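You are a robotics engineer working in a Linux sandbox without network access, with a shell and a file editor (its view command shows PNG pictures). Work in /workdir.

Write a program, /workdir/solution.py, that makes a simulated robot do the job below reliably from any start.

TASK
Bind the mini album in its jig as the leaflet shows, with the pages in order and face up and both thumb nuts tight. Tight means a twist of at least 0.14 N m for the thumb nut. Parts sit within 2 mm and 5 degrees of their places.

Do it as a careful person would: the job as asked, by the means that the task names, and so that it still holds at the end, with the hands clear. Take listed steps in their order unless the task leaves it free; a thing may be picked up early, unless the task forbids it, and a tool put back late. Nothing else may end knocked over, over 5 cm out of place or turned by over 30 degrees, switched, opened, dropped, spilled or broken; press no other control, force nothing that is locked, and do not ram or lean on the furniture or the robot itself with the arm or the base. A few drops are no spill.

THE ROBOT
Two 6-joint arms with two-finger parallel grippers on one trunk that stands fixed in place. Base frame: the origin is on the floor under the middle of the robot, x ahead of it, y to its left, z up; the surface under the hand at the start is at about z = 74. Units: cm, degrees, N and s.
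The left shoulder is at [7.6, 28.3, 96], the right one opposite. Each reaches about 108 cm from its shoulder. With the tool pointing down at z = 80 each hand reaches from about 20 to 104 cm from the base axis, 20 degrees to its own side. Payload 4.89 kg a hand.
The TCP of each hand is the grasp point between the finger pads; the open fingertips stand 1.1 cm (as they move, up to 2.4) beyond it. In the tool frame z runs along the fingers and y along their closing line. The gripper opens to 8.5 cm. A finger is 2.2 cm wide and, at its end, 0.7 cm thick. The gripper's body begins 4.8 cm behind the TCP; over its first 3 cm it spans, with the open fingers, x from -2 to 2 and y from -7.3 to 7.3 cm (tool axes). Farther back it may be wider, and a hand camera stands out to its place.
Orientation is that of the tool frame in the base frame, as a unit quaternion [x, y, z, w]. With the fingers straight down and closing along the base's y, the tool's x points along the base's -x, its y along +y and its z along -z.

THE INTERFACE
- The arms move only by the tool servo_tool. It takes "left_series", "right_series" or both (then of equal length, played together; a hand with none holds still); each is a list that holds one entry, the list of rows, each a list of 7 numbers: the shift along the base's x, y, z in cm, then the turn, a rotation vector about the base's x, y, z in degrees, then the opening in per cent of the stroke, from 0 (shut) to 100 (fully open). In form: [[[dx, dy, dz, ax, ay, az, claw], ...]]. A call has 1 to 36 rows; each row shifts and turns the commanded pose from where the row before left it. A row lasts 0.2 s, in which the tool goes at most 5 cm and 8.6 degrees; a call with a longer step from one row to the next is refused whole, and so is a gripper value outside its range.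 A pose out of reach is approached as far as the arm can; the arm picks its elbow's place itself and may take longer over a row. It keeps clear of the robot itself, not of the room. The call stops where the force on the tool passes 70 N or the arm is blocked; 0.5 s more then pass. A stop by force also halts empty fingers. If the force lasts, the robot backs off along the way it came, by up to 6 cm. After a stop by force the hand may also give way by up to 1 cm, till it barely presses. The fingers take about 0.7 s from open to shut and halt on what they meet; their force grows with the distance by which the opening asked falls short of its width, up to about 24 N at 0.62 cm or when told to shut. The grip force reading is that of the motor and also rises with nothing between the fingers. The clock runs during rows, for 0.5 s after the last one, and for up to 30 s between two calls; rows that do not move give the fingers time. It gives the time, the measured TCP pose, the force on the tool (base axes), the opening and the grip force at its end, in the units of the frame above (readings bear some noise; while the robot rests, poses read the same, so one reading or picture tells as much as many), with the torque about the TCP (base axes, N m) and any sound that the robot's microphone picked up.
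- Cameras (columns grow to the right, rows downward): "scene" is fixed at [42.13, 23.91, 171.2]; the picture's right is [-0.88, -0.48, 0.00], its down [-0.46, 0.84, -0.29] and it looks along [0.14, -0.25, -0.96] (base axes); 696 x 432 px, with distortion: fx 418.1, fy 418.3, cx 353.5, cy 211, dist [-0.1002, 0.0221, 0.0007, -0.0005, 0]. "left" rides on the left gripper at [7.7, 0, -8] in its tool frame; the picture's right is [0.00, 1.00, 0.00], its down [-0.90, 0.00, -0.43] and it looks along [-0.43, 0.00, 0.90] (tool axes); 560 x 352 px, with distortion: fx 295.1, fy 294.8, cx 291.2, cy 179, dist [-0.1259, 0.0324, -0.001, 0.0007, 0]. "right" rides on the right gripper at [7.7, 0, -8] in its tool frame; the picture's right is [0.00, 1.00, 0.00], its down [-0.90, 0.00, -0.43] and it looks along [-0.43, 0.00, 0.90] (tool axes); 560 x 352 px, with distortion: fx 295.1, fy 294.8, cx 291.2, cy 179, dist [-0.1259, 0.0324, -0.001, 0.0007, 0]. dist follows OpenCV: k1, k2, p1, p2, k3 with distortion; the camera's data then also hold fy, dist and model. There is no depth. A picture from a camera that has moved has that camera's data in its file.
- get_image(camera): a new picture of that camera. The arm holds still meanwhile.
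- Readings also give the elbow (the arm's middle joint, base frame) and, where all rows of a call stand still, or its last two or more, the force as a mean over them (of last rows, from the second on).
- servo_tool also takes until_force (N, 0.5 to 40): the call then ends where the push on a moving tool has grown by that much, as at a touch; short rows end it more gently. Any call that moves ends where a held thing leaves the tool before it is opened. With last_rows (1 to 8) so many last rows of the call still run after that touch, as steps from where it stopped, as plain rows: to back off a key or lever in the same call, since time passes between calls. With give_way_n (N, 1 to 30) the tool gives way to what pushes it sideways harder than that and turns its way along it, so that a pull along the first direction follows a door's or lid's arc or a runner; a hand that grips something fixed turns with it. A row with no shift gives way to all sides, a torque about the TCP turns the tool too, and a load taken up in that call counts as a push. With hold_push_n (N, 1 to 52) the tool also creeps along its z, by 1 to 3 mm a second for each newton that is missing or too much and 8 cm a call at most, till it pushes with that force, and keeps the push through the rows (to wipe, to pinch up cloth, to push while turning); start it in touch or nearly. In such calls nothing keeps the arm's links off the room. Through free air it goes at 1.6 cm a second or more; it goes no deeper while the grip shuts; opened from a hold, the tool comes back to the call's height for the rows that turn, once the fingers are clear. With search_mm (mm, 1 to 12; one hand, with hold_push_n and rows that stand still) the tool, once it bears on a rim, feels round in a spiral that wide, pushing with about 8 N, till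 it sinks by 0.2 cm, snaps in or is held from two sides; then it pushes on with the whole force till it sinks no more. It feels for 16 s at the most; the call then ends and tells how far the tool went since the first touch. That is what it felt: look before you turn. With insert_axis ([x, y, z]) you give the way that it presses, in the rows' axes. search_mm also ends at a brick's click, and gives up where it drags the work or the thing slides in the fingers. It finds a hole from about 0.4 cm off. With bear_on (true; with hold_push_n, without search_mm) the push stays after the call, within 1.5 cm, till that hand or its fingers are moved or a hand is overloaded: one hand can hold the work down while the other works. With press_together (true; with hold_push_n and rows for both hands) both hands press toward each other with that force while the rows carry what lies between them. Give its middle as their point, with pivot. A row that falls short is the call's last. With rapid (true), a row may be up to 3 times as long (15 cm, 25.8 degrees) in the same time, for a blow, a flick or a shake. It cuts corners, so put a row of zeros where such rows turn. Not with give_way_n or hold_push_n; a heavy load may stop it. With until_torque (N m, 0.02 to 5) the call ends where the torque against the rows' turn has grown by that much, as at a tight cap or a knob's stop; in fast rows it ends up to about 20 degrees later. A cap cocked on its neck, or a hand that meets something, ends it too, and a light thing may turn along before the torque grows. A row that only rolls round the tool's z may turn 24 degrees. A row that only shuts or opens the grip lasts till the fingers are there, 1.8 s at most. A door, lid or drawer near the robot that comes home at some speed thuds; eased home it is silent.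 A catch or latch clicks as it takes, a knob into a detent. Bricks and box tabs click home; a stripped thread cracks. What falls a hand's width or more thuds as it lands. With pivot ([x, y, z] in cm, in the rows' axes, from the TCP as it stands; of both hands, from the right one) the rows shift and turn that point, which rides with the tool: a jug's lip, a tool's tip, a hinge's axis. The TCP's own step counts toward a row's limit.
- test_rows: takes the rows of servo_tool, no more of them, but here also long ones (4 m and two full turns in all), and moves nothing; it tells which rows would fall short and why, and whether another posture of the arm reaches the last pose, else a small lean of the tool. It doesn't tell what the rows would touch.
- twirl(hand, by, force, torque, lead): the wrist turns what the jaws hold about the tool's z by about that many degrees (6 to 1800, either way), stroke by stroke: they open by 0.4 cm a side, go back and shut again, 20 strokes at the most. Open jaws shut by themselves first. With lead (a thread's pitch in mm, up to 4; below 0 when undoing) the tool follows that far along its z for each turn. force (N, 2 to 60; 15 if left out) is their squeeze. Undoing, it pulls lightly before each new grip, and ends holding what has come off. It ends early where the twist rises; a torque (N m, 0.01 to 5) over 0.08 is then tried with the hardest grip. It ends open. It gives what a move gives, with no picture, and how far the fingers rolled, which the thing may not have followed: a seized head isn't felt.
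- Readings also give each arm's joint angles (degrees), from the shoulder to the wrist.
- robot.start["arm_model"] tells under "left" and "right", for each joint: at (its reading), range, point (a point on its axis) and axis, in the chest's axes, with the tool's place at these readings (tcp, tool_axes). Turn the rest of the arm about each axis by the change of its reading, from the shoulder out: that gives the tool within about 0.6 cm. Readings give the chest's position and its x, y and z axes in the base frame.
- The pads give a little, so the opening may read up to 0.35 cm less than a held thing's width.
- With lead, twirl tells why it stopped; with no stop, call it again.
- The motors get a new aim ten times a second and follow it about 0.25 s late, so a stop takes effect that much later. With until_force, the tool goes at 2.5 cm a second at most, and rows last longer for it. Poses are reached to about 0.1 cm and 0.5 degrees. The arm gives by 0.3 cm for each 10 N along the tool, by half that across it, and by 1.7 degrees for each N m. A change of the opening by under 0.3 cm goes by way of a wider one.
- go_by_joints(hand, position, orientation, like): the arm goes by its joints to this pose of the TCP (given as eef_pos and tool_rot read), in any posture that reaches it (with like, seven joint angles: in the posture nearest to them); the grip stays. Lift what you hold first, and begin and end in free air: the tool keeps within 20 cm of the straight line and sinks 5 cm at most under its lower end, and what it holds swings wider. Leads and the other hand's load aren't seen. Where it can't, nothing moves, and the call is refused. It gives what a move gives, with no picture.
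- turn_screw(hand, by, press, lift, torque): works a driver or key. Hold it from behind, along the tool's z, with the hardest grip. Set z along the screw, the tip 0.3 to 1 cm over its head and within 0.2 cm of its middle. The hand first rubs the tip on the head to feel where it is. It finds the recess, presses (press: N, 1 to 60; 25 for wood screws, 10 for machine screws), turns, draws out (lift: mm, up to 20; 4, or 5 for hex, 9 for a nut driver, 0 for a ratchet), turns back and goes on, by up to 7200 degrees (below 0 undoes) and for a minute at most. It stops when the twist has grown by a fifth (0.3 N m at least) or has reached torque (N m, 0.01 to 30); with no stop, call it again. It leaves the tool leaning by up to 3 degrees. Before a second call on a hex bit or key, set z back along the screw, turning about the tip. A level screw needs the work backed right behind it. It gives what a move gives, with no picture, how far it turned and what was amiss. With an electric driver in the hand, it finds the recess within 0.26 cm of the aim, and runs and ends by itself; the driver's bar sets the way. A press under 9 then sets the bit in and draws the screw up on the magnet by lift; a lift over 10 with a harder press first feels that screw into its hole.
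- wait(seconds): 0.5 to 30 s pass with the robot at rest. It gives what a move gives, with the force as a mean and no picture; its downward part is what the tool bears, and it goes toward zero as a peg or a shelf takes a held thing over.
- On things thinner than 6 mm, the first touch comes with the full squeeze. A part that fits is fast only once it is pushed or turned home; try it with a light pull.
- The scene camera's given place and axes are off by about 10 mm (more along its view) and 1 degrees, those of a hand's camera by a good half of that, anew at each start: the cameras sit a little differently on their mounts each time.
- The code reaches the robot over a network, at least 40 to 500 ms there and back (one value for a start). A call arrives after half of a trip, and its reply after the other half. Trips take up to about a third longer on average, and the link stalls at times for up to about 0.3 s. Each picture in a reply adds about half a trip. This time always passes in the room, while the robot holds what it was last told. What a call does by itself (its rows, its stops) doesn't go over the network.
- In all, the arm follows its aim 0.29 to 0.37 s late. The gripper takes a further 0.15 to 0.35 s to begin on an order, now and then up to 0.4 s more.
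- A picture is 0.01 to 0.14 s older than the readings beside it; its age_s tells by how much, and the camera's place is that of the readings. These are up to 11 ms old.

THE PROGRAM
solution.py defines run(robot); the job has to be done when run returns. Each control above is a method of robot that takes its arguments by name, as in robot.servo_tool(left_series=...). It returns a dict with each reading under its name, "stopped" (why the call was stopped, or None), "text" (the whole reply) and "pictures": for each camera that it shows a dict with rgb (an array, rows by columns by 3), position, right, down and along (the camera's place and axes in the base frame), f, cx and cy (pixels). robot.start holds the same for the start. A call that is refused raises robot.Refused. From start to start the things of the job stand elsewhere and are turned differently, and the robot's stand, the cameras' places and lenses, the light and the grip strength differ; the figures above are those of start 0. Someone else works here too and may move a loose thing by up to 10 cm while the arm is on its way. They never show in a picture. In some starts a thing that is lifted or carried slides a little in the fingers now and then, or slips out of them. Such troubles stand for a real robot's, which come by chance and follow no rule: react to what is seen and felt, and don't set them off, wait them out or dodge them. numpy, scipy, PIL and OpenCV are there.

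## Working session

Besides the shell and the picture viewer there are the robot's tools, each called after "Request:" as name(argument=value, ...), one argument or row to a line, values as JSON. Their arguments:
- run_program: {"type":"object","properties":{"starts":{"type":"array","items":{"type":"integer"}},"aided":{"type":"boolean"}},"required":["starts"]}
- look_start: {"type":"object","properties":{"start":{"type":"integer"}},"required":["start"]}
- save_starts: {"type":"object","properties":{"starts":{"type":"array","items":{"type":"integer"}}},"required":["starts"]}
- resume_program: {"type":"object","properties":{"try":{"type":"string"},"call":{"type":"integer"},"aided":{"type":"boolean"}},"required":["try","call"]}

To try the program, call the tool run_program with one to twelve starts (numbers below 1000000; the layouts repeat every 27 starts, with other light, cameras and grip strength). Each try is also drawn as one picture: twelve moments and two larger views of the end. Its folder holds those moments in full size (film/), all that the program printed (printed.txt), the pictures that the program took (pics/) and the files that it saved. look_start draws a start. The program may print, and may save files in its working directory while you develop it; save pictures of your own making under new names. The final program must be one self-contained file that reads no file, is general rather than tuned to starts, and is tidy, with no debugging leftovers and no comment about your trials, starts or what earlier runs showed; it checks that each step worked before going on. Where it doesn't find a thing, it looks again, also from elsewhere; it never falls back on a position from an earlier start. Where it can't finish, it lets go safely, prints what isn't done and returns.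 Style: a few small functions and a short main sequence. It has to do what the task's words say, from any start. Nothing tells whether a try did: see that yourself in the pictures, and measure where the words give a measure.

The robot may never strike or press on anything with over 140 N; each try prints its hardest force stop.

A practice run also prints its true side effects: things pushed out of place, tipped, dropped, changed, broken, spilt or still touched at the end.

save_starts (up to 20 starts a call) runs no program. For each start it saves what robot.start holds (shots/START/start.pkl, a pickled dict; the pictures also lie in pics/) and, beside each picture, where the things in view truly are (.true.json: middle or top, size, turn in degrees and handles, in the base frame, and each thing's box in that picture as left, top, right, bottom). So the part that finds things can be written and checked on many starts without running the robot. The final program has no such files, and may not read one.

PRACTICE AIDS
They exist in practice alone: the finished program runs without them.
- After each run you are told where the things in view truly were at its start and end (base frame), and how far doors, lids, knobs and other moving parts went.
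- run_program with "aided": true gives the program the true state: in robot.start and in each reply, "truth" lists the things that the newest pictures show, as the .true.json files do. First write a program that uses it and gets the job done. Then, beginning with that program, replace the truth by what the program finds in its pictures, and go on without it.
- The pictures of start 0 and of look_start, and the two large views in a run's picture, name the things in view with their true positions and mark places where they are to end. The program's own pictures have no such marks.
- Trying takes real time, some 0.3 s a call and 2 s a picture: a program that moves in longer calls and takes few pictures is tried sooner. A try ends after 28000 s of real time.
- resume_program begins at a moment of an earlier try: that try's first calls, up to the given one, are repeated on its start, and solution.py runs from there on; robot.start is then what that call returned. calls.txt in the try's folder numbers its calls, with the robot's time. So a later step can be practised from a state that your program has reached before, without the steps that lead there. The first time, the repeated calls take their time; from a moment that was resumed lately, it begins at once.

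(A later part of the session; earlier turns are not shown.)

```bash
cd /workdir; ls; wc -l src/*; cat build.sh; cat exp11.py; cat dev.py
```

```text
base.py
build.sh
dev.py
dsum.py
ed.py
exp1.py
exp10.py
exp11.py
exp2.py
exp3.py
exp4.py
exp5.py
exp6.py
exp7.py
exp8.py
exp9.py
full.py
mont.py
my
off.py
p1.py
p2.py
pics
runs
shots
solution.py
src
src_old1
src_old2
src_old3
src_old4
stackshots.pkl
start0
sum.py
t1.py
t2.py
t3.py
t4.py
t5.py
t6.py
t_reach.py
truth.pkl
vis0.py
  125 src/a_geom.py
  354 src/b_vision.py
  145 src/c_hand.py
  792 src/d_job.py
   29 src/e_main.py
 1445 total
#!/bin/bash
# usage: build.sh expfile [run call]
cd /workdir
if [ -n "$2" ]; then R="RESUME = ('$2', $3)"; else R="RESUME = None"; fi
(cat src/*.py dev.py; echo "$R"; cat $1) > solution.py
python3 -c "exec(open('solution.py').read())" && date
class Dropped(Exception): pass
def main(robot):
    global carry
    rng = np.random.default_rng(int(abs(robot.start['right_eef_pos'][0] * 100 + robot.start['right_force'][0] * 1000)))
    plain = carry; left = [0]
    def dropping(hand, kind, goal):
        if left[0] == 0: return plain(hand, kind, goal)
        left[0] -= 1
        u = max(0.0, rng.uniform(-0.25, 1))
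        off = np.array([rng.uniform(1, 9) if kind is SPACER else rng.uniform(-9, 4), 11 * hand.sign, 0]) * u
        goal = shifted(goal, off + (*rng.uniform(-0.25, 0.25, 2), 0))
        goal = hand.leaned(turned(goal, (0, 0, u * rng.uniform(-15, 15)), goal[:3, 3]), goal[:3, 3])
        plain(hand, kind, goal)
        old = hand.opening
        hand.grip(min(STROKE, hand.width + 1.5)); hand.grip(old)
        mark(bench, 'dropped')
        note('x DROP', kind.name, '%.0f %.0f %.0f' % tuple(hand.tool[:3, 3] - bench.jig[:3, 3]))
        raise Dropped(hand)
    carry = dropping
    bench = Bench(robot); survey(bench)
    for kind, n in ((RED, 2), (SPACER, 5)):
        left[0] = n
        while True:
            try:
                add_to_stack(bench, kind); break
            except Dropped as d:
                hand = d.args[0]; let_go(hand)
                if settle(bench, hand, kind): bench.stack.append(kind); break
                bench.seen[SPACER] = bench.seen[SPACER] if kind is not SPACER else []
                look_round(bench, hand, kind)
                if kind is SPACER:
                    bench.seen[kind] = [p for p in bench.seen[kind] if apart(p, bench.jig) < 16]
                    bench.is_loose = lambda k, p, f=Bench.is_loose: f(bench, k, p) and (k is not SPACER or apart(p, bench.jig) < 18 or not any(apart(p, q) < 2 for q in others))
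            except Trouble as t:
                print('FAILED', t, left[0]); return
        others = list(bench.seen[SPACER])
    print('ok', left[0])


# ---- development only
import pickle as _pk, time as _time, traceback as _tb
np.set_printoptions(precision=2, suppress=True, linewidth=200)
LOG = []
_look = Hand.look
def _look2(self):
    s = _look(self)
    import sys
    LOG.append(dict(who=sys._getframe(1).f_code.co_name, side=self.side, picture=s.picture, tool=s.tool, mount=self.mount, gain=self.gain, width=self.width))
    return s
Hand.look = _look2
def P(f):
    return '[%.2f %.2f %.2f | %.1f t%.1f]' % (*f[:3, 3], yaw_of(f), tilt_of(f))
def V(f):
    return '%s %s' % (f[:3, 3], rotvec_of(f))
NOTES = []
def say(*w): NOTES.append(' '.join(map(str, w)))
def state(tag, h):
    say(tag, h.tool[:3, 3], 'F', h.force, 'w', h.width, (h.stopped or '')[:90])
def save():
    _pk.dump(LOG, open('log.pkl', 'wb')); open('notes.txt', 'w').write('\n'.join(NOTES) + '\n')
def note(*w):
    say(*w)

    if LOG: LOG[-1].setdefault('notes', []).append(' '.join(map(str, w)))

CALLS = [0]
SNAPS = {}
class Counted:
    def __init__(self, robot): self._r = robot; self.start = robot.start; self.Refused = robot.Refused
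    def __getattr__(self, name):
        f = getattr(self._r, name)
        def call(**kw):
            CALLS[0] += 1
            return f(**kw)
        return call
def mark(bench, label):
    for o in bench.overviews: o.masks = {}
    ix = {h: i for i, h in enumerate(bench.hands)}
    d = dict(hands=[{k: v for k, v in vars(h).items() if k != 'robot'} for h in bench.hands],
             board={ix[h]: b for h, b in bench.board.items()}, busy=ix.get(bench.busy),
             stack=[k.name for k in bench.stack], seen={k.name: list(v) for k, v in bench.seen.items()},
             rest={k: v for k, v in vars(bench).items() if k not in ('robot', 'hands', 'board', 'busy', 'stack', 'seen', 'overviews')},
             over=[(o.picture, o.tool, o.camera, o.gain, o.hidden) for o in bench.overviews])
    SNAPS[CALLS[0]] = _pk.dumps(d)
    say('MARK', CALLS[0], label)
def restore(robot, run, call):
    d = _pk.loads(_pk.load(open(f'/workdir/runs/{run}/snaps.pkl', 'rb'))[call])
    CALLS[0] = call
    kinds = {k.name: k for k in (*LEAFLET_ORDER, NUT, BOARD)}
    bench = Bench.__new__(Bench); bench.robot = robot; bench.hands = []
    for v in d['hands']:
        h = Hand.__new__(Hand); vars(h).update(v); h.robot = robot; bench.hands.append(h)
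    bench.board = {bench.hands[i]: b for i, b in d['board'].items()}
    bench.busy = None if d['busy'] is None else bench.hands[d['busy']]
    bench.stack = [kinds[n] for n in d['stack']]; bench.seen = {kinds[n]: v for n, v in d['seen'].items()}
    vars(bench).update(d['rest']); bench.overviews = []
    for pic, tool, cam, gain, hid in d['over']:
        o = Shot(pic, cam, gain); o.tool = tool; o.hidden = hid; bench.overviews.append(o)
    return bench
real_run = run
def _marked(f, label):
    def g(bench, *a):
        mark(bench, '%s %s t=%.0f cpu=%.0f' % (label, getattr(a[0], 'name', a[0]), max(h.reply.get('t', 0) for h in bench.hands), _time.process_time()))
        return f(bench, *a)
    return g
add_to_stack, fasten = _marked(add_to_stack, 'add'), _marked(fasten, 'fasten')
def go_on(bench):
    for kind in LEAFLET_ORDER[len(bench.stack):]: add_to_stack(bench, kind)
    hands = [fasten(bench, post) for post in (0, 1)[len(bench.nuts_on):]]
    clear_away(bench)
def run(robot):
    try: main(Counted(robot))
    except Exception: print(_tb.format_exc())
    finally:
        save(); _pk.dump(SNAPS, open('snaps.pkl', 'wb'))
```

```bash
cd /workdir; cat src/d_job.py
```

```text
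# ---------------------------------------------------------------- finding things

TRAVEL_Z = 83.0     # TCP height at which empty fingers pass over the posts
SPARE_REACH = 1.2
ATTEMPTS = 14


def note(*words):
    pass


class Bench:
    """What is known of the work: the jig, the stack in it and where loose parts were last seen."""

    def __init__(self, robot):
        self.robot = robot
        self.hands = [Hand(robot, "right"), Hand(robot, "left")]
        self.jig = None
        self.board = {}     # the back board's pose as each hand's camera measures it
        self.stack = []
        self.nuts_on = []
        self.seen = {kind: [] for kind in (*LEAFLET_ORDER, NUT)}
        self.overviews = []
        self.busy = None

    def use(self, hand):
        """Clears the other hand out of the way."""
        if self.busy is not hand:
            park(self.hands[self.hands[0] is hand])
        self.busy = hand

    def top(self, hand):
        """The top face of the stack."""
        return raised(self.board[hand], sum(part.thickness for part in self.stack))

    def seat(self, hand, kind):
        """Where the next part is to lie."""
        return self.top(hand) @ pose((0, BOARD.hole_y - kind.hole_y, kind.thickness))

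    def table(self, hand):
        return self.board[hand][2, 3] - BOARD.thickness - REST_HEIGHT

    def ground(self, hand, points):
        """The height of the table, the jig or the stack under each point."""
        boxes, top = list(JIG_BOXES), -BOARD.thickness
        for part in (BOARD, *self.stack):
            top, middle = top + part.thickness, BOARD.hole_y - part.hole_y
            boxes.append((0, part.length / 2, middle - part.width / 2, middle + part.width / 2, top))
            if part.picture:
                boxes.append((0, *part.picture, top + part.picture_height))
        x, y, _ = np.moveaxis(apply(inverse(self.board[hand]), points), -1, 0)
        return np.max([np.where((inner <= abs(x)) & (abs(x) < outer) & (near < y) & (y < far),
                                self.board[hand][2, 3] + top, self.table(hand))
                       for inner, outer, near, far, top in boxes], 0)

    def post_top(self, hand):
        return self.board[hand][2, 3] + POST_HEIGHT

    def on_tip(self, hand, post):
        """The pose of a nut that just touches the tip of a post (0 or 1)."""
        return self.board[hand] @ pose(holes(BOARD)[post] + (0, 0, POST_HEIGHT + NUT.thickness))

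    def on_cover(self, hand, post):
        return self.top(hand) @ pose(holes(BOARD)[post] + (0, 0, NUT.thickness))

    def is_loose(self, kind, part):
        """Whether a sighting lies on the mat's part of the table and is not something already bound."""
        ahead, aside = part[:2, 3] - self.jig[:2, 3]
        if not (-22 < ahead < 22.5 and abs(aside) < 42):
            return False
        if kind is NUT:
            return all(apart(part, done) > 3.0 for done in self.nuts_on)
        if kind is SPACER and self.stack[-1:] == [SPACER]:
            return apart(part, self.jig @ pose((0, BOARD.hole_y, 0))) > 1.5
        return True


def travel(hand, goal, opening=None):
    """Moves the empty hand to a pose, rising over the work on the way."""
    way = [goal]
    if apart(hand.aim, goal) > 1.0 or abs(yaw_of(goal @ inverse(hand.aim))) > 10:
        ends = [raised(end, max(0.0, TRAVEL_Z - end[2, 3])) for end in (hand.aim, goal)]
        way = [end for end, low in zip(ends, (hand.aim, goal)) if low[2, 3] < TRAVEL_Z - 0.5] + way
    if not hand.move(*way, opening=opening, step=4.5, still=1):
        raise Trouble(f"the {hand.side} arm was stopped on its way: {hand.stopped}")


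def park(hand):
    travel(hand, level((52, 36 * hand.sign, 97), 0) @ FINGERS_DOWN)


def view(hand, target, yaw, height, tilt=0.0):
    """A tool pose from which the hand's camera sees a point."""
    tool = level(np.add(target, (0, 0, height)), yaw) @ FINGERS_DOWN
    return hand.leaned(turned(tool, tilt * tool[:3, 1], target), target)


def scene_shot(bench):
    shot = Shot(bench.robot.get_image(camera="scene")["pictures"]["scene"])
    shot.balance_on_mat(*(((75, 0), 25) if bench.jig is None else (bench.jig[:2, 3], 15)))
    return shot


def find_jig(bench):
    """Looks with the scene camera, then with the arms drawn aside, then with each hand from above."""
    def shots():
        yield scene_shot(bench)
        for hand in bench.hands:
            park(hand)
        yield scene_shot(bench)
        for hand in bench.hands:
            bench.use(hand)
            travel(hand, view(hand, (72, 10 * hand.sign, TABLE_Z), 0, 28), STROKE)
            shot = hand.look()
            shot.balance_on_mat((75, 0), 25)
            yield shot

    for shot in shots():
        found = match(shot, BOARD, level((75, 0, TABLE_Z + REST_HEIGHT + BOARD.thickness), 0), 35, least=0.55)
        if found:
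            return found[0][1]
    raise Trouble("the jig with the back board was not found")


def measure_jig(bench, hand):
    """Views the back board from several sides; that gives its pose and the true place of the hand's camera."""
    bench.use(hand)
    own = -90 * hand.sign
    for extra in (0, 2):
        shots, boards = [], []
        for aside, yaw, height, tilt in ((12, 0, 15, 8), (-5, 0, 10, 0), (0, -0.7 * own, 8, 0), (0, 0, 8, 24),
                                         (5, 0, 7, 0), (0, own / 2, 8, -12), (0, own, 10, 22), (0, own, 7, 0)):
            centre = bench.jig[:3, 3]
            travel(hand, view(hand, centre + (0, aside * hand.sign, 0), yaw, height + extra, tilt), STROKE)
            shot = hand.look()
            if not shots:
                shot.balance_on_mat(centre, 15)
                hand.gain = shot.gain
            found = match(shot, BOARD, level(centre, 0), 6, least=0.5)
            if found:
                shots.append(shot)
                boards.append(found[0][1])
        if len(shots) < 7:
            continue
        first = holes_first(shots[-1], BOARD, refine(shots[-1], BOARD, boards[-1], (2, 2, 1, 2, 2, 5))[0])
        boards = [board if board[:3, 0] @ first[:3, 0] > 0 else board @ level((0, 0, 0), 180) for board in boards]
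        hand.mount, board, error = calibrate(shots, boards)
        note("mount", hand.side, V(inverse(CAMERA_MOUNT) @ hand.mount), P(board), round(error, 2))
        if error < 0.6:
            bench.jig = bench.board[hand] = board
            return
    raise Trouble(f"the {hand.side} camera could not measure the jig")


def sightings(bench, shot, kind, least=0.45):
    plane = level((*bench.jig[:2, 3], TABLE_Z + 1.4), 0)
    return [part for _, part in match(shot, kind, plane, 42, least=least) if bench.is_loose(kind, part)]


def overview(bench, hand, ahead, aside, height):
    bench.use(hand)
    travel(hand, view(hand, bench.jig[:3, 3] + (ahead, aside * hand.sign, 0), 0, height), STROKE)
    return hand.look()


def search_shots(bench):
    """New pictures of the mat, from one place after another."""
    first = bench.busy or bench.hands[0]
    for place in ((-10, 14, 24), (5, 14, 20), (8, 2, 14), (8, 26, 14), (-12, 26, 14), (-14, 2, 14)):
        for hand in sorted(bench.hands, key=lambda hand: hand is not first):
            yield overview(bench, hand, *place)


def guesses(bench, kind):
    """Places to look for a part: where it was last seen, then what new pictures show."""
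    for _ in range(4):
        while bench.seen[kind]:
            yield bench.seen[kind].pop(0)
        for shot in search_shots(bench):
            yield from sightings(bench, shot, kind)
        if not (kind is SPACER and topple_spacer(bench)):
            return


def survey(bench):
    """Measures the jig with both hands and notes where the loose parts lie."""
    bench.jig = find_jig(bench)
    for hand in bench.hands[::-1]:
        measure_jig(bench, hand)
        for place in ((5, 17, 20), (-11, 14, 24)):
            bench.overviews.append(overview(bench, hand, *place))
            for kind, known in bench.seen.items():
                if len(known) < (LEAFLET_ORDER + (NUT, NUT)).count(kind) or kind in (SPACER, NUT):
                    known += [part for part in sightings(bench, bench.overviews[-1], kind)
                              if part[1, 3] * hand.sign > -8 and all(apart(part, other) > 3 for other in known)]
    bench.seen[SPACER].sort(key=lambda part: -part[0, 3])
    for kind, known in bench.seen.items():
        note(kind.name, *map(P, known))


def reach_over(hand, part):
    """By how much the arm could still stretch with its fingers pointing down just above a part."""
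    return hand.spare_reach(level(part[:3, 3] + (0, 0, 3.5), 0) @ FINGERS_DOWN)


def grip_yaw(bench, hand, part):
    """The tool's yaw that shuts the fingers across a part, with the camera on the hand's own side at the jig."""
    return yaw_of(part) + (180 if np.sin(np.radians(yaw_of(bench.jig))) * hand.sign > 0 else 0)


def upright_spacer(bench, part):
    """A spacer is the same from both ends: take it the way round that lies nearer to the jig's."""
    return part if part[:3, 0] @ bench.jig[:3, 0] > 0 else part @ level((0, 0, 0), 180)


def best_match(bench, shot, kind, target):
    """The sighting of a loose part that fits best and lies nearest to where it is expected."""
    expected = level(target, 0)
    found = [fit for fit in match(shot, kind, expected, 11, least=0.35) if bench.is_loose(kind, fit[1])]
    return max(found, key=lambda fit: fit[0] - 0.1 * apart(fit[1], expected))[1] if found else None


def locate_flat(bench, hand, kind, guess):
    """Measures a loose page, spacer or cover from close by. Gives None if it is not there."""
    table = bench.table(hand)
    for _ in range(3):
        guess = upright_spacer(bench, guess) if kind is SPACER else guess
        target = (*guess[:2, 3], table + REST_HEIGHT + kind.thickness)
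        travel(hand, view(hand, target, grip_yaw(bench, hand, guess), 7), min(STROKE, kind.width + 3.0))
        shot = hand.look()
        part = best_match(bench, shot, kind, target)
        if part is None:
            return None
        part, agree = measure(shot, kind, part, (0.8, 0.8, 1.4, 20, 10, 6))
        part = holes_first(shot, kind, part) if kind is PINK else upright_spacer(bench, part) if kind is SPACER else part
        if apart(part, guess) < 3.0 and part[:3, 0] @ guess[:3, 0] > 0.9:
            break
        guess = part
    for top in (table + kind.thickness, target[2]):
        if abs(part[2, 3] - top) < 0.3 and tilt_of(part) < 3:
            part, agree = refine(shot, kind, level((*part[:2, 3], top), yaw_of(part)), (1, 1, 0.01, 0.01, 0.01, 5), (4, 2.5))
    fit = fitness(shot, kind, [part])[0]
    note("look", kind.name, P(part), round(agree, 2), round(float(fit), 2))
    above_table = apply(part, outline(kind)[0])[:, 2].min() > table - 0.2
    return part if agree > (0.7 if kind is SPACER else 0.5) and fit > 0.55 and above_table else None


def locate_lying_nut(hand, shots, middle):
    """Measures a nut that lies on its side, with one more look straight at one end."""
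    face = lying_nut(shots, middle)
    if silhouette_fit(shots, face) > 0.6:
        middle = apply(face, (0, 0, -NUT.thickness / 2))
        travel(hand, view(hand, middle, heading(-face[:2, 2]), 5, -15), STROKE)
        shots = shots + [hand.look()]
        face = lying_nut(shots, middle)
    note("lying", P(face), round(heading(face[:2, 2])), round(silhouette_fit(shots, face), 2))
    return closed_end(shots[-1], face) if silhouette_fit(shots, face) > 0.6 else None


def locate_nut(bench, hand, guess):
    """Measures a loose nut from two sides, which also gives its height. Gives None if it is not there."""
    shots, tops = [], []
    for aside in (7, 0):
        target = (*guess[:2, 3], bench.table(hand) + NUT.thickness)
        travel(hand, view(hand, np.add(target, (0, aside * hand.sign, 0)), 0, 8), STROKE)
        shots.append(hand.look())
        guess = best_match(bench, shots[-1], NUT, target)
        if guess is None:
            return None
        tops.append(refine(shots[-1], NUT, guess, (1, 1, 1, 0.01, 0.01, 0.01), (8, 4, 2.5))[0][:3, 3])
    nut, agree = refine(shots[-1], NUT, pose(triangulate(shots, tops)), (1, 1, 0.02, 0.01, 0.01, 0.01), (4, 2.5))
    fit = silhouette_fit(shots, nut)
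    note("look", NUT.name, P(nut), round(agree, 2), round(float(fit), 2))
    height = nut[2, 3] - target[2]
    if any(apart(nut, bench.on_tip(hand, post)) < 1.0 for post in (0, 1)):
        return None
    if agree < (0.5 if fit > 0.85 else 0.7) or height < -0.4:
        return locate_lying_nut(hand, shots, nut[:3, 3])
    return closed_end(shots[-1], raised(nut, -height) if height < 0.3 else nut)


def find(bench, kind, preferred=()):
    """A loose part, as measured by the nearer hand or by a preferred one that reaches it.

    A spacer that lies on the album has to be dealt with before any other."""
    on_album = False
    for guess in guesses(bench, kind):
        on_album |= kind is SPACER and apart(guess, bench.jig) < 5
        if on_album and apart(guess, bench.jig) > 7:
            continue
        able = [hand for hand in preferred if reach_over(hand, guess) > SPARE_REACH]
        hand = max(able or bench.hands, key=lambda hand: reach_over(hand, guess))
        bench.use(hand)
        part = locate_nut(bench, hand, guess) if kind is NUT else locate_flat(bench, hand, kind, guess)
        if part is not None:
            return hand, part
    raise Trouble(f"no loose {kind.name} was found")


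def clutter(shots, frame, half_length, half_width):
    """The share of a rectangle on the table that the pictures do not show to be bare mat."""
    x, y = np.meshgrid(np.arange(-half_length, half_length + 0.1, 0.5), np.arange(-half_width, half_width + 0.1, 0.5))
    points = apply(frame, np.stack([x, y, 0 * x], -1))
    shown, taken = False, False
    for shot in shots:
        pixels = shot.project(points)
        shown |= shot.sees(pixels)
        taken |= shot.sees(pixels) & (shot.sample(shot.hsv[..., 0], pixels) < 170)
    return np.mean(taken | ~shown)


def free_spot(bench, hand, kind, takers, attitude):
    """The nearest bare place that the hand reaches in this attitude and at which a taker can point straight down.

    Gives the place and the tool's pose just above it."""
    tips = pose(apply(attitude, (0, 0, fingertip(hand.width))))
    low = raised(attitude, TABLE_Z + 2.0 - lowest_fingertip(attitude, hand.width))
    room = np.array([kind.length, kind.width]) / 2 + ((11, 3) if tilt_of(attitude) > 45 else 2)
    spots = [level((*(bench.jig[:2, 3] + (ahead, aside)), TABLE_Z), yaw_of(bench.jig))
             for ahead in range(-20, 17, 2) for aside in range(-30, 31, 2)]
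    for spot in sorted(spots, key=lambda spot: apart(spot, tips)):
        tool = shifted(low, (*(spot - tips)[:2, 3], 0))
        if (min(hand.spare_reach(tool), max(reach_over(taker, spot) for taker in takers)) > SPARE_REACH + 1.5
                and clutter(bench.overviews, spot, *room) < 0.01):
            return spot, tool
< truncated lines 328-461 >
...."""
    if hand.is_empty():
        raise Trouble(f"the {kind.name} has left the fingers")
    squared = turned(held, (0, 0, -((yaw_of(held) + 90) % 180 - 90)), held[:3, 3])
    shot = hand.look()
    slack = (0.7, 0.2, 0.5, 1.5 * kind.width, 10, 1.5)
    part, agree = measure(shot, kind, shot.tool @ shifted(squared, (0, -held[1, 3], 0)), slack)
    note("held", V(inverse(shot.tool @ held) @ part), round(agree, 2), (inverse(shot.tool) @ part)[:3, 3], hand.width)
    if agree < 0.45:
        raise Trouble(f"the {kind.name} sits badly between the fingers")
    return inverse(shot.tool) @ part


def let_go(hand):
    hand.grip(min(STROKE, hand.width + 1.0))
    hand.move(raised(hand.aim, 3.5), step=1.5)


def lay_down(bench, hand, kind, takers, attitude):
    """Sets what the hand holds down on the mat, within reach of one of the takers, and notes where it is."""
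    spot, tool = free_spot(bench, hand, kind, takers, attitude)
    travel(hand, tool)
    hand.move(raised(tool, -3.0), step=0.5, until_force=2.5)
    state("laid", hand)
    let_go(hand)
    bench.seen[kind].insert(0, spot)


def recover(bench, hand, kind, takers):
    """Frees the hand after a mishap. Tells whether it still had the part and has laid it down."""
    try:
        if not hand.is_empty():
            lay_down(bench, hand, kind, takers, hand.aim)
            return True
    except Trouble as trouble:
        note("TROUBLE", trouble)
        if not hand.is_empty():
            raise
    let_go(hand)
    return False


def look_round(bench, hand, kind):
    """Notes anew where parts of a kind lie, the nearest to the hand first."""
    place = hand.aim
    found = sightings(bench, overview(bench, hand, -3, 10, 20), kind)
    others = [part for part in bench.seen[kind] if all(apart(part, other) > 3 for other in found)]
    bench.seen[kind] = sorted(found, key=lambda part: apart(part, place)) + others


# ---------------------------------------------------------------- pages, spacers and cover

def thread(bench, hand, kind, held):
    """Carries the held part over the posts, lowers it along them and lets go just above its seat."""
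    seat = bench.seat(hand, kind)
    entry = raised(seat, bench.post_top(hand) + kind.thickness - seat[2, 3])
    hover = entry @ inverse(held)
    carry(hand, kind, raised(hover, 0.7 + max(0.0, bench.post_top(hand) - lowest_fingertip(hover, kind.width))))
    held = in_hand(hand, kind, held)
    start = hand.leaned(raised(entry, 0.3) @ inverse(held), apply(entry, (0, kind.hole_y, 0.3)), 0.6)
    seated = raised(start, seat[2, 3] - entry[2, 3] - 0.3)
    obstacle = seat[2, 3] - kind.thickness + (bench.stack[-1].picture_height if bench.stack else 0)
    gap = max(0.1, obstacle + 0.15 - lowest_fingertip(seated, kind.width + 0.5))
    note("gap", round(gap, 2), round(tilt_of(start), 1), round(hand.spare_reach(start), 1))
    if tilt_of(start) > 28 or tilt_of(start @ held) > 6 or gap > entry[2, 3] - seat[2, 3] - 0.35:
        raise Trouble(f"the {kind.name} cannot be threaded in this grip")
    hand.move(start, step=1.0, still=1)
    hand.home_in(start)
    if not hand.work_down(raised(seated, gap)) and hand.tool[2, 3] > start[2, 3] - 0.75:
        raise Trouble(f"the holes of the {kind.name} miss the posts")
    let_go(hand)


def on_posts(bench, hand, kind, part):
    """Whether both holes of a part are at the posts."""
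    posts = apply(bench.board[hand], holes(BOARD))
    return np.linalg.norm((apply(part, holes(kind)) - posts)[:, :2], axis=1).max() < 0.5


def press_down(hand, place):
    """Pushes down on a place with the shut fingertips. Tells whether they got down to its height."""
    tool = level(place[:3, 3], yaw_of(place) + 90) @ FINGERS_DOWN @ pose((0, 0, -fingertip(0)))
    tool = hand.leaned(raised(tool, 4.0), place[:3, 3] + (0, 0, 4.0))
    travel(hand, tool, 0.0)
    home = hand.work_down(raised(tool, place[2, 3] + 0.1 - lowest_fingertip(tool, 0)))
    hand.move(tool, step=1.5)
    return home


def look_at_stack(bench, hand, kind):
    """The pose of the part if it is on both posts, or else None."""
    seat = bench.seat(hand, kind)
    travel(hand, view(hand, seat[:3, 3], 0, 7, -15), STROKE)
    shot = hand.look()
    heights = np.arange(-1.5, 3.0, 0.1)
    fits = fitness(shot, kind, [raised(seat, height) for height in heights])
    height = heights[fits > fits.max() - 0.02].mean()
    note("scan", round(height, 2), round(float(fits.max()), 2))
    if fits.max() > 0.75 and -0.45 < height < 0.25:
        return seat
    part, agree = refine(shot, kind, seat, (0.05, 0.05, 0.5, 5, 5, 1), (8, 4, 2.5))
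    if agree < 0.65:
        part, agree = measure(shot, kind, raised(seat, 0.8), (0.3, 0.3, 1.0, 15, 6, 2))
    fit = fitness(shot, kind, [part])[0]
    note("stack", V(inverse(seat) @ part), round(agree, 2), round(float(fit), 2))
    return part if agree > 0.45 and fit > 0.55 and on_posts(bench, hand, kind, part) else None


def settle(bench, hand, kind):
    """Tells whether the part now lies flat on the stack, after pressing it down where it hangs on the posts."""
    spine = bench.seat(hand, kind) @ pose((0, kind.hole_y, 0))
    pressed = False
    for _ in range(5):
        part = look_at_stack(bench, hand, kind)
        if part is None:
            break
        first, second = apply(part, holes(kind))[:, 2] - spine[2, 3]
        if pressed or max(first, second) < 0.38:
            return True
        if abs(second - first) > 0.7:  # jammed askew, so the higher end goes first
            press_down(hand, spine @ pose((np.sign(second - first) * (HOLE_X + 1.4), 0, max(0.0, min(first, second)))))
        else:
            pressed = press_down(hand, spine)
    return False


def add_to_stack(bench, kind):
    """Gets a part onto the posts, from wherever it lies or falls."""
    tried = []
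    for _ in range(ATTEMPTS):
        hand, part = find(bench, kind)
        repeats = sum(apart(part, earlier) < 0.7 for earlier in tried)
        tried.append(part)
        try:
            if repeats or not on_posts(bench, hand, kind, part):
                tool = plan_grip(bench, hand, kind, part) if repeats % 3 < 2 else None
                if tool is None:
                    bench.seen[kind].insert(0, sweep(bench, hand, kind, part))
                    continue
                thread(bench, hand, kind, pick(hand, kind, part, tool))
        except Trouble as trouble:
            note("TROUBLE", trouble)
            if recover(bench, hand, kind, [hand]):
                continue
        if settle(bench, hand, kind):
            bench.stack.append(kind)
            return
        look_round(bench, hand, kind)
    raise Trouble(f"the {kind.name} did not get onto the posts")


# ---------------------------------------------------------------- thumb nuts

NUT_GRIP = 1.0      # depth of the fingertips below the nut's top
NUT_TORQUE = 0.19   # N m; what is asked of the wrist
NUT_TIGHT = 0.15    # N m; what will do where the pads slip first
HALF_STROKE = 143   # degrees
NUT_OPEN, NUT_LIGHT = NUT.width + 0.9, NUT.width - 0.35


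def nut_tool(nut, yaw=0.0):
    return level(nut[:3, 3] + (0, 0, fingertip(NUT.width) - NUT_GRIP), yaw) @ FINGERS_DOWN


def nut_grip(hand, nut):
    """The tool's pose for a loose nut; for one that is far off it leans away from the shoulder."""
    tips = nut[:3, 3] - (0, 0, NUT_GRIP)
    tool = hand.leaned(nut_tool(nut, heading(hand.outward(nut))), tips, SPARE_REACH)
    return raised(tool, 0.6 * (tips[2] - lowest_fingertip(tool, NUT.width)))


def turn_over(bench, hand, nut, takers):
    """Gives a fallen nut a quarter turn: from its head onto its side, or from its side onto its foot."""
    middle, lying = apply(nut, (0, 0, -NUT.thickness / 2)), tilt_of(nut) > 45
    tool = level(middle, heading(-nut[:2, 2] if lying else hand.outward(nut))) @ FINGERS_DOWN
    tool = hand.leaned(tool @ pose(rotvec=(0, -25, 0)) @ pose((0, 0, 0.4 - fingertip(NUT.width))), middle, SPARE_REACH)
    ground = middle[2] - (NUT.width if lying else NUT.thickness) / 2
    pick(hand, NUT, nut, raised(tool, max(0.0, ground + 0.2 - lowest_fingertip(tool, NUT.width))))
    lay_down(bench, hand, NUT, takers, level(middle, 90 * hand.sign) @ FINGERS_DOWN @ pose(rotvec=(0, 55, 0)))


def touch_down(hand, tool):
    """Lines the hand up just above a pose, lowers it until it bears and gives the height reached."""
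    above = raised(tool, 0.4)
    hand.move(raised(hand.aim, above[2, 3] - hand.aim[2, 3]), step=0.25, until_force=3)
    hand.move(above)
    hand.home_in(above)
    hand.move(raised(tool, -0.9), step=0.25, until_force=3)
    state("touch %.2f" % (hand.tool[2, 3] - tool[2, 3]), hand)
    if hand.is_empty():
        raise Trouble("the thumb nut has left the fingers")
    return hand.tool[2, 3]


def set_on_post(bench, hand, post, held):
    """Feels for the place where the held nut sinks onto a post, and starts its thread under a light push.

    The pads keep the nut midway between them, but it may have slid along them."""
    tool = nut_tool(bench.on_tip(hand, post)) @ pose((-held[0, 3], 0, 0))
    carry(hand, NUT, raised(tool, 1.1))
    places = [shifted(tool, (x, y, 0)) for x, y in ((0, 0), (0.2, 0), (-0.2, 0), (0, 0.15), (0, -0.15), (0.4, 0), (-0.4, 0))]
    heights = []
    for place in places:
        heights.append(touch_down(hand, place))
        if heights[-1] < tool[2, 3] - 0.25:
            break
    else:
        touch_down(hand, places[np.argmin(heights)])
    hand.roll(hand.middle_yaw - HALF_STROKE, NUT_LIGHT, hold_push_n=2, until_torque=0.1)
    state("sunk %.2f" % (hand.tool[2, 3] - tool[2, 3]), hand)
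    let_go(hand)


def run_down(hand):
    """Spins the nut down its thread in long strokes with a light grip, until it begins to bear."""
    for stroke in range(9):
        free = hand.roll(hand.middle_yaw - HALF_STROKE, NUT_LIGHT, until_torque=0.1)
        state("stroke %d yaw %.0f T %s t %.0f" % (stroke, hand.lean_and_yaw(hand.tool)[3], hand.reply[hand.side + "_wrist_torque"], hand.reply["t"]), hand)
        if not free:
            return
        hand.roll(hand.middle_yaw + HALF_STROKE, NUT_OPEN)


def tighten(hand):
    """Twists the nut by small steps with the hardest grip, lets go and tells whether it took the torque."""
    hand.roll(0, NUT_OPEN)
    hand.grip(0)
    most = 0.0
    for yaw in range(-12, -121, -12):
        free = hand.roll(yaw, 0, step=4.1, until_torque=max(0.03, NUT_TORQUE - hand.twist))
        most = max(most, hand.twist if free else NUT_TORQUE)
        state("twist %d %.2f %d g %s" % (yaw, hand.twist, free, hand.reply[hand.side + "_grasp_force"]), hand)
        if most > NUT_TORQUE - 0.02:
            break
    let_go(hand)
    return most >= NUT_TIGHT


def nudge(hand, edge):
    """Pushes an edge back to its place, with the side of the shut fingers. The edge's x axis points outward."""
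    yaw = (yaw_of(edge) + 90) % 180 - 90
    end = hand.leaned(level(edge[:3, 3] + 0.4 * edge[:3, 0], yaw) @ FINGERS_DOWN @ pose((0, 0, -fingertip(0))), edge[:3, 3])
    start = shifted(end, 2.2 * edge[:3, 0])
    travel(hand, raised(start, 3.5), 0.0)
    if hand.move(start, step=0.5, until_force=3):
        hand.move(end, step=0.1, until_force=2.5)
        state("x nudge", hand)
    hand.move(start, raised(start, 3.5), step=1.0)


def look_at_album(bench, hand, post):
    """A picture of a post, taken once the album lies flat in its jig and rides on none of the corner blocks."""
    cover = bench.top(hand)
    edges = [level((0, 0, 0), yaw) @ pose((size / 2, 0, -1.2)) for yaw, size in
             ((0, COVER.length), (90, COVER.width), (180, COVER.length), (270, COVER.width))]
    for _ in range(4):
        travel(hand, view(hand, bench.on_cover(hand, post)[:3, 3], 0, 4), NUT.width + 3)
        shot = hand.look()
        seen, agree = refine(shot, COVER, cover, (0.3, 0.3, 0.3, 5, 3, 2))
        note("album", V(inverse(cover) @ seen), round(agree, 2))
        if seen[2, 3] < cover[2, 3] + 0.2 or tilt_of(seen) < 2:
            return shot
        nudge(hand, cover @ max(edges, key=lambda edge: (seen @ edge)[2, 3]))
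    raise Trouble("the album does not lie flat in its jig")


def nut_gap(bench, hand, post):
    """How far the nut on a post stands above the cover, or None if no nut is seen there."""
    seat, shot = bench.on_cover(hand, post), look_at_album(bench, hand, post)
    nut, agree = refine(shot, NUT, seat, (0.05, 0.05, 0.6, 0.01, 0.01, 0.01))
    fits = fitness(shot, NUT, [raised(seat, height) for height in (0, 0.5, 1.0)])
    note("nut", V(inverse(seat) @ nut), round(agree, 2), fitness(shot, NUT, [nut]), fits)
    return None if fits.max() < 0.45 else nut[2, 3] - seat[2, 3] if agree > 0.45 else 0.5 * fits.argmax()


def reach_round(bench, hand, post):
    """Brings the open fingers down round the nut on a post."""
    bench.use(hand)
    tool = nut_tool(bench.on_cover(hand, post))
    travel(hand, raised(tool, 2.0), NUT_OPEN)
    hand.home_in(raised(tool, 2.0), 0.1)
    if not hand.move(tool, step=0.5, until_force=4):
        raise Trouble("the fingers do not pass round the thumb nut")
    hand.home_in(tool, 0.08)


def start_nut(bench, post):
    """Brings a loose nut onto a post. Gives the hand that did it."""
    spare = {hand: hand.spare_reach(nut_tool(bench.on_tip(hand, post))) for hand in bench.hands}
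    turners = [hand for hand in bench.hands if spare[hand] >= min(SPARE_REACH, max(spare.values()))]
    for _ in range(ATTEMPTS):
        hand, nut = find(bench, NUT, turners)
        try:
            if nut[2, 2] < 0.7:
                turn_over(bench, hand, nut, turners)
                continue
            held = pick(hand, NUT, nut, nut_grip(hand, nut))
            if hand not in turners or tilt_of(hand.aim) > 0.5:
                lay_down(bench, hand, NUT, turners, hand.aim)
                continue
            set_on_post(bench, hand, post, held)
        except Trouble as trouble:
            note("TROUBLE", trouble)
            if recover(bench, hand, NUT, turners):
                continue
        if hand in turners and nut_gap(bench, hand, post) is not None:
            return hand
        look_round(bench, hand, NUT)
    raise Trouble("no thumb nut got onto the post")


def fasten(bench, post):
    """Screws a nut onto a post until it is tight and seen to bear on the cover. Gives the hand that did it."""
    gap = None
    for _ in range(3):
        if gap is None:
            hand = start_nut(bench, post)
        reach_round(bench, hand, post)
        run_down(hand)
        tight = tighten(hand)
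        gap = nut_gap(bench, hand, post)
        if tight and gap is not None and gap < 0.2:
            bench.nuts_on.append(bench.on_cover(hand, post))
            return hand
    raise Trouble("a thumb nut does not get tight")


def retighten(bench, hand, post):
    """The second nut may take load off the first, so that one is tried again."""
    reach_round(bench, hand, post)
    if not tighten(hand):
        raise Trouble("the first thumb nut does not get tight")
```

```bash
cd /workdir; sed -n 326,464p src/d_job.py; cat src/e_main.py
```

```text
                and clutter(bench.overviews, spot, *room) < 0.01):
            return spot, tool
    raise Trouble("there is no free place on the mat")


# ---------------------------------------------------------------- handling parts

DEPTH = 0.4     # of the fingertips below a flat part
SWEEP = 5.0


def grips(bench, hand, kind, part):
    """The tool's poses for a flat part from which its seat can be reached as well, the squarest and most central first.

    With each comes how far the shallower fingertip reaches past the part's top edge."""
    seat = raised(bench.seat(hand, kind), 4.5)
    straight = level((0, 0, 0), grip_yaw(bench, hand, part) - yaw_of(part)) @ FINGERS_DOWN
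    bank = np.degrees(np.arcsin(part[2, 1]))
    choices = sorted(product(range(-24, 25, 2), range(-20, 21, 2), range(-4, 5)),
                     key=lambda grip: np.hypot(grip[0] * max(1.0, kind.width / 2.5), grip[1]) + 3 * abs(grip[2]))
    for roll, pitch, along in choices:
        skew = kind.width / 2 * abs(np.sin(np.radians(roll)))
        depth = kind.thickness + max(DEPTH, skew + 0.1)
        tool = (level(apply(part, (along, 0, 0)), yaw_of(part)) @ pose(rotvec=(bank + roll, pitch, 0)) @ straight
                @ pose((0, 0, depth - fingertip(kind.width))))
        if skew < 0.75 and all(hand.spare_reach(end) > SPARE_REACH for end in (raised(tool, 2), seat @ inverse(part) @ tool)):
            yield tool, depth - skew + 0.8 * abs((inverse(tool) @ part)[2, 0])


def plan_grip(bench, hand, kind, part):
    """The best grip at which the fingers get at a flat part's edges where it lies, or None."""
    for play in (0.8, 0.35):
        for tool, bite in grips(bench, hand, kind, part):
            under = bench.ground(hand, fingertips(tool, kind.width, play))
            blocked = max(0.0, np.max(under - fingertips(tool, kind.width)[:, 2]) / -tool[2, 2])
            if bite - blocked > 0.08:
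                note("lean", *np.round(rotvec_of(inverse(level((0, 0, 0), grip_yaw(bench, hand, part)) @ FINGERS_DOWN) @ tool)[:2]), round((inverse(tool) @ part)[0, 3]), round(bite - blocked, 2))
                return tool @ pose((0, 0, -max(0.0, blocked - 0.1)))
    return None


def pick(hand, kind, part, tool):
    """Comes down on a part along the fingers, grips it and lifts it clear; gives its pose in the tool's frame."""
    above = tool @ pose((0, 0, -kind.thickness - DEPTH - 1.0))
    travel(hand, above @ pose((0, 0, -2.5)), kind.width + 1.3)
    if hand.move(above, step=0.5, until_force=3):
        hand.home_in(above, 0.15)
    state("above %s" % (hand.tool[:3, 3] - above[:3, 3]), hand)
    if not hand.move(tool, step=0.5, until_force=3):
        state("touch", hand)
        narrow = kind.width + 0.6
        hand.move(raised(hand.aim, fingertip(narrow) - fingertip(hand.opening)), opening=narrow, still=1)
        hand.move(tool, step=0.3, until_force=3)
        state("touch again", hand)
    if hand.tool[2, 3] > tool[2, 3] + kind.thickness + DEPTH:
        raise Trouble(f"the fingers do not get down to the {kind.name}")
    hand.grip(kind.width - 0.8)
    state("grip", hand)
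    held = inverse(hand.tool) @ part
    hand.move(raised(hand.aim, 1.5 if kind is NUT else 1.5 + 0.12 * tilt_of(part)), step=1.0)
    if hand.is_empty() or hand.width > kind.width + 0.4:
        raise Trouble(f"the grip on the {kind.name} failed")
    return held


def way_out(bench, hand, kind, part):
    """The part's own axis along which it slides most freely toward bare mat within reach."""
    x, y = np.mgrid[-1:1:25j, -1:1:13j]
    body = apply(part, np.stack([x * kind.length / 2, y * kind.width / 2, 0 * x - kind.thickness], -1))
    flat = level((*part[:2, 3], TABLE_Z), yaw_of(part))

    def drawback(axis):
        way = flat[:3, :3] @ axis
        hits = np.array([bench.ground(hand, body + step * way) > body[..., 2] + 0.2 for step in np.linspace(0, SWEEP, 11)])
        goal = shifted(flat, SWEEP * way)
        return (2 * np.mean(np.maximum.accumulate(np.any(hits & ~hits[0], (1, 2))))
                + clutter(bench.overviews, goal, kind.length / 2 + 1, kind.width / 2 + 1.5)
                + 0.2 * max(0.0, SPARE_REACH - reach_over(hand, goal)) + 0.15 * abs(axis[0]))

    axes = np.array([(1, 0, 0), (-1, 0, 0), (0, 1, 0), (0, -1, 0)])
    note("x ways", np.round([drawback(axis) for axis in axes], 2))
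    return min(axes, key=drawback)


def sweep(bench, hand, kind, part):
    """Slides a part that cannot be gripped to a better place, by its edge or, if that is covered, by its face.

    Gives the place at which to look for it."""
    axis = way_out(bench, hand, kind, part)
    way = level((0, 0, 0), yaw_of(part))[:3, :3] @ axis
    half = abs(axis) @ (kind.length / 2, kind.width / 2, 0)
    for behind in (1.1 + 0.4 * abs(axis[0]), -min(half, 1.2)):
        place = apply(part, -half * axis) - behind * way
        tool = level(place, grip_yaw(bench, hand, part)) @ FINGERS_DOWN @ pose((0, 0, -fingertip(0)))
        if bench.ground(hand, fingertips(tool, 0, 0.2)).max() < place[2] - 0.1:
            break
    tool = hand.leaned(tool, place)
    travel(hand, raised(tool, 4.0), 0.0)
    hand.move(raised(tool, TABLE_Z - 0.5 - place[2]), step=0.5, until_force=2.5)
    state("x down %.1f" % behind, hand)
    push = 2.5 if behind > 0 else 6
    hand.move(still=5, hold_push_n=push)
    state("pushing", hand)
    hand.move(shifted(hand.aim, SWEEP * way), step=0.2, hold_push_n=push, until_force=9)
    state("x swept", hand)
    hand.move(raised(hand.aim, 3.5), step=1.5)
    return shifted(part, SWEEP / 2 * way)


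def topple_spacer(bench):
    """Looks for a spacer that stands on its long edge and pushes it over. Tells whether there was one."""
    for shot in search_shots(bench):
        for part in sightings(bench, shot, EDGEWISE, 0.65):
            hand = max(bench.hands, key=lambda hand: reach_over(hand, part))
            bench.use(hand)
            foot = np.percentile(bench.ground(hand, apply(part, outline(EDGEWISE)[0])), 25)
            standing = raised(upright_spacer(bench, part), foot + EDGEWISE.thickness - part[2, 3])
            note("look edgewise", P(standing), 1, 1)
            bench.seen[SPACER].append(sweep(bench, hand, EDGEWISE, standing))
            return True
    return False


def carry(hand, kind, goal):
    """Takes the held part to a pose above the posts, staying low until it comes near them."""
    start = hand.aim
    share = max(0.0, 1 - (kind.length / 2 + HOLE_X + 2.5) / max(apart(start, goal), 0.1))
    climb = shifted(start, np.r_[share * (goal - start)[:2, 3], max(0.0, goal[2, 3] - start[2, 3])])
    hand.move(hand.leaned(climb, climb[:3, 3]), goal, step=3.0, still=1)
    state("carried", hand)
    if hand.stopped:
        raise Trouble(f"the {kind.name} did not reach the posts: {hand.stopped}")


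def in_hand(hand, kind, held):
    """Measures where the held part sits in the tool's frame; the pads keep it midway between them."""
    if hand.is_empty():
        raise Trouble(f"the {kind.name} has left the fingers")
    squared = turned(held, (0, 0, -((yaw_of(held) + 90) % 180 - 90)), held[:3, 3])


# ---------------------------------------------------------------- the job

def clear_away(bench):
    """Lowers anything still held until it bears on something, lets go and draws both hands back."""
    for hand in bench.hands:
        try:
            if hand.width > hand.opening + 0.25:
                hand.move(raised(hand.aim, TABLE_Z - lowest_fingertip(hand.aim, hand.width)), step=0.5, until_force=3)
                let_go(hand)
            park(hand)
        except (Trouble, bench.robot.Refused) as trouble:
            print(f"The {hand.side} hand could not be drawn back: {trouble}")


def run(robot):
    bench = Bench(robot)
    try:
        survey(bench)
        for kind in LEAFLET_ORDER:
            add_to_stack(bench, kind)
        hands = [fasten(bench, post) for post in (0, 1)]
        retighten(bench, hands[0], 0)
        print("The album is bound and both thumb nuts are tight.")
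    except (Trouble, robot.Refused) as trouble:
        missing = [kind.name for kind in (*LEAFLET_ORDER, NUT, NUT)][len(bench.stack) + len(bench.nuts_on):]
        print(f"Stopped because {trouble}. Not done: {', '.join(missing) or 'the last tightening'}.")
    clear_away(bench)
```

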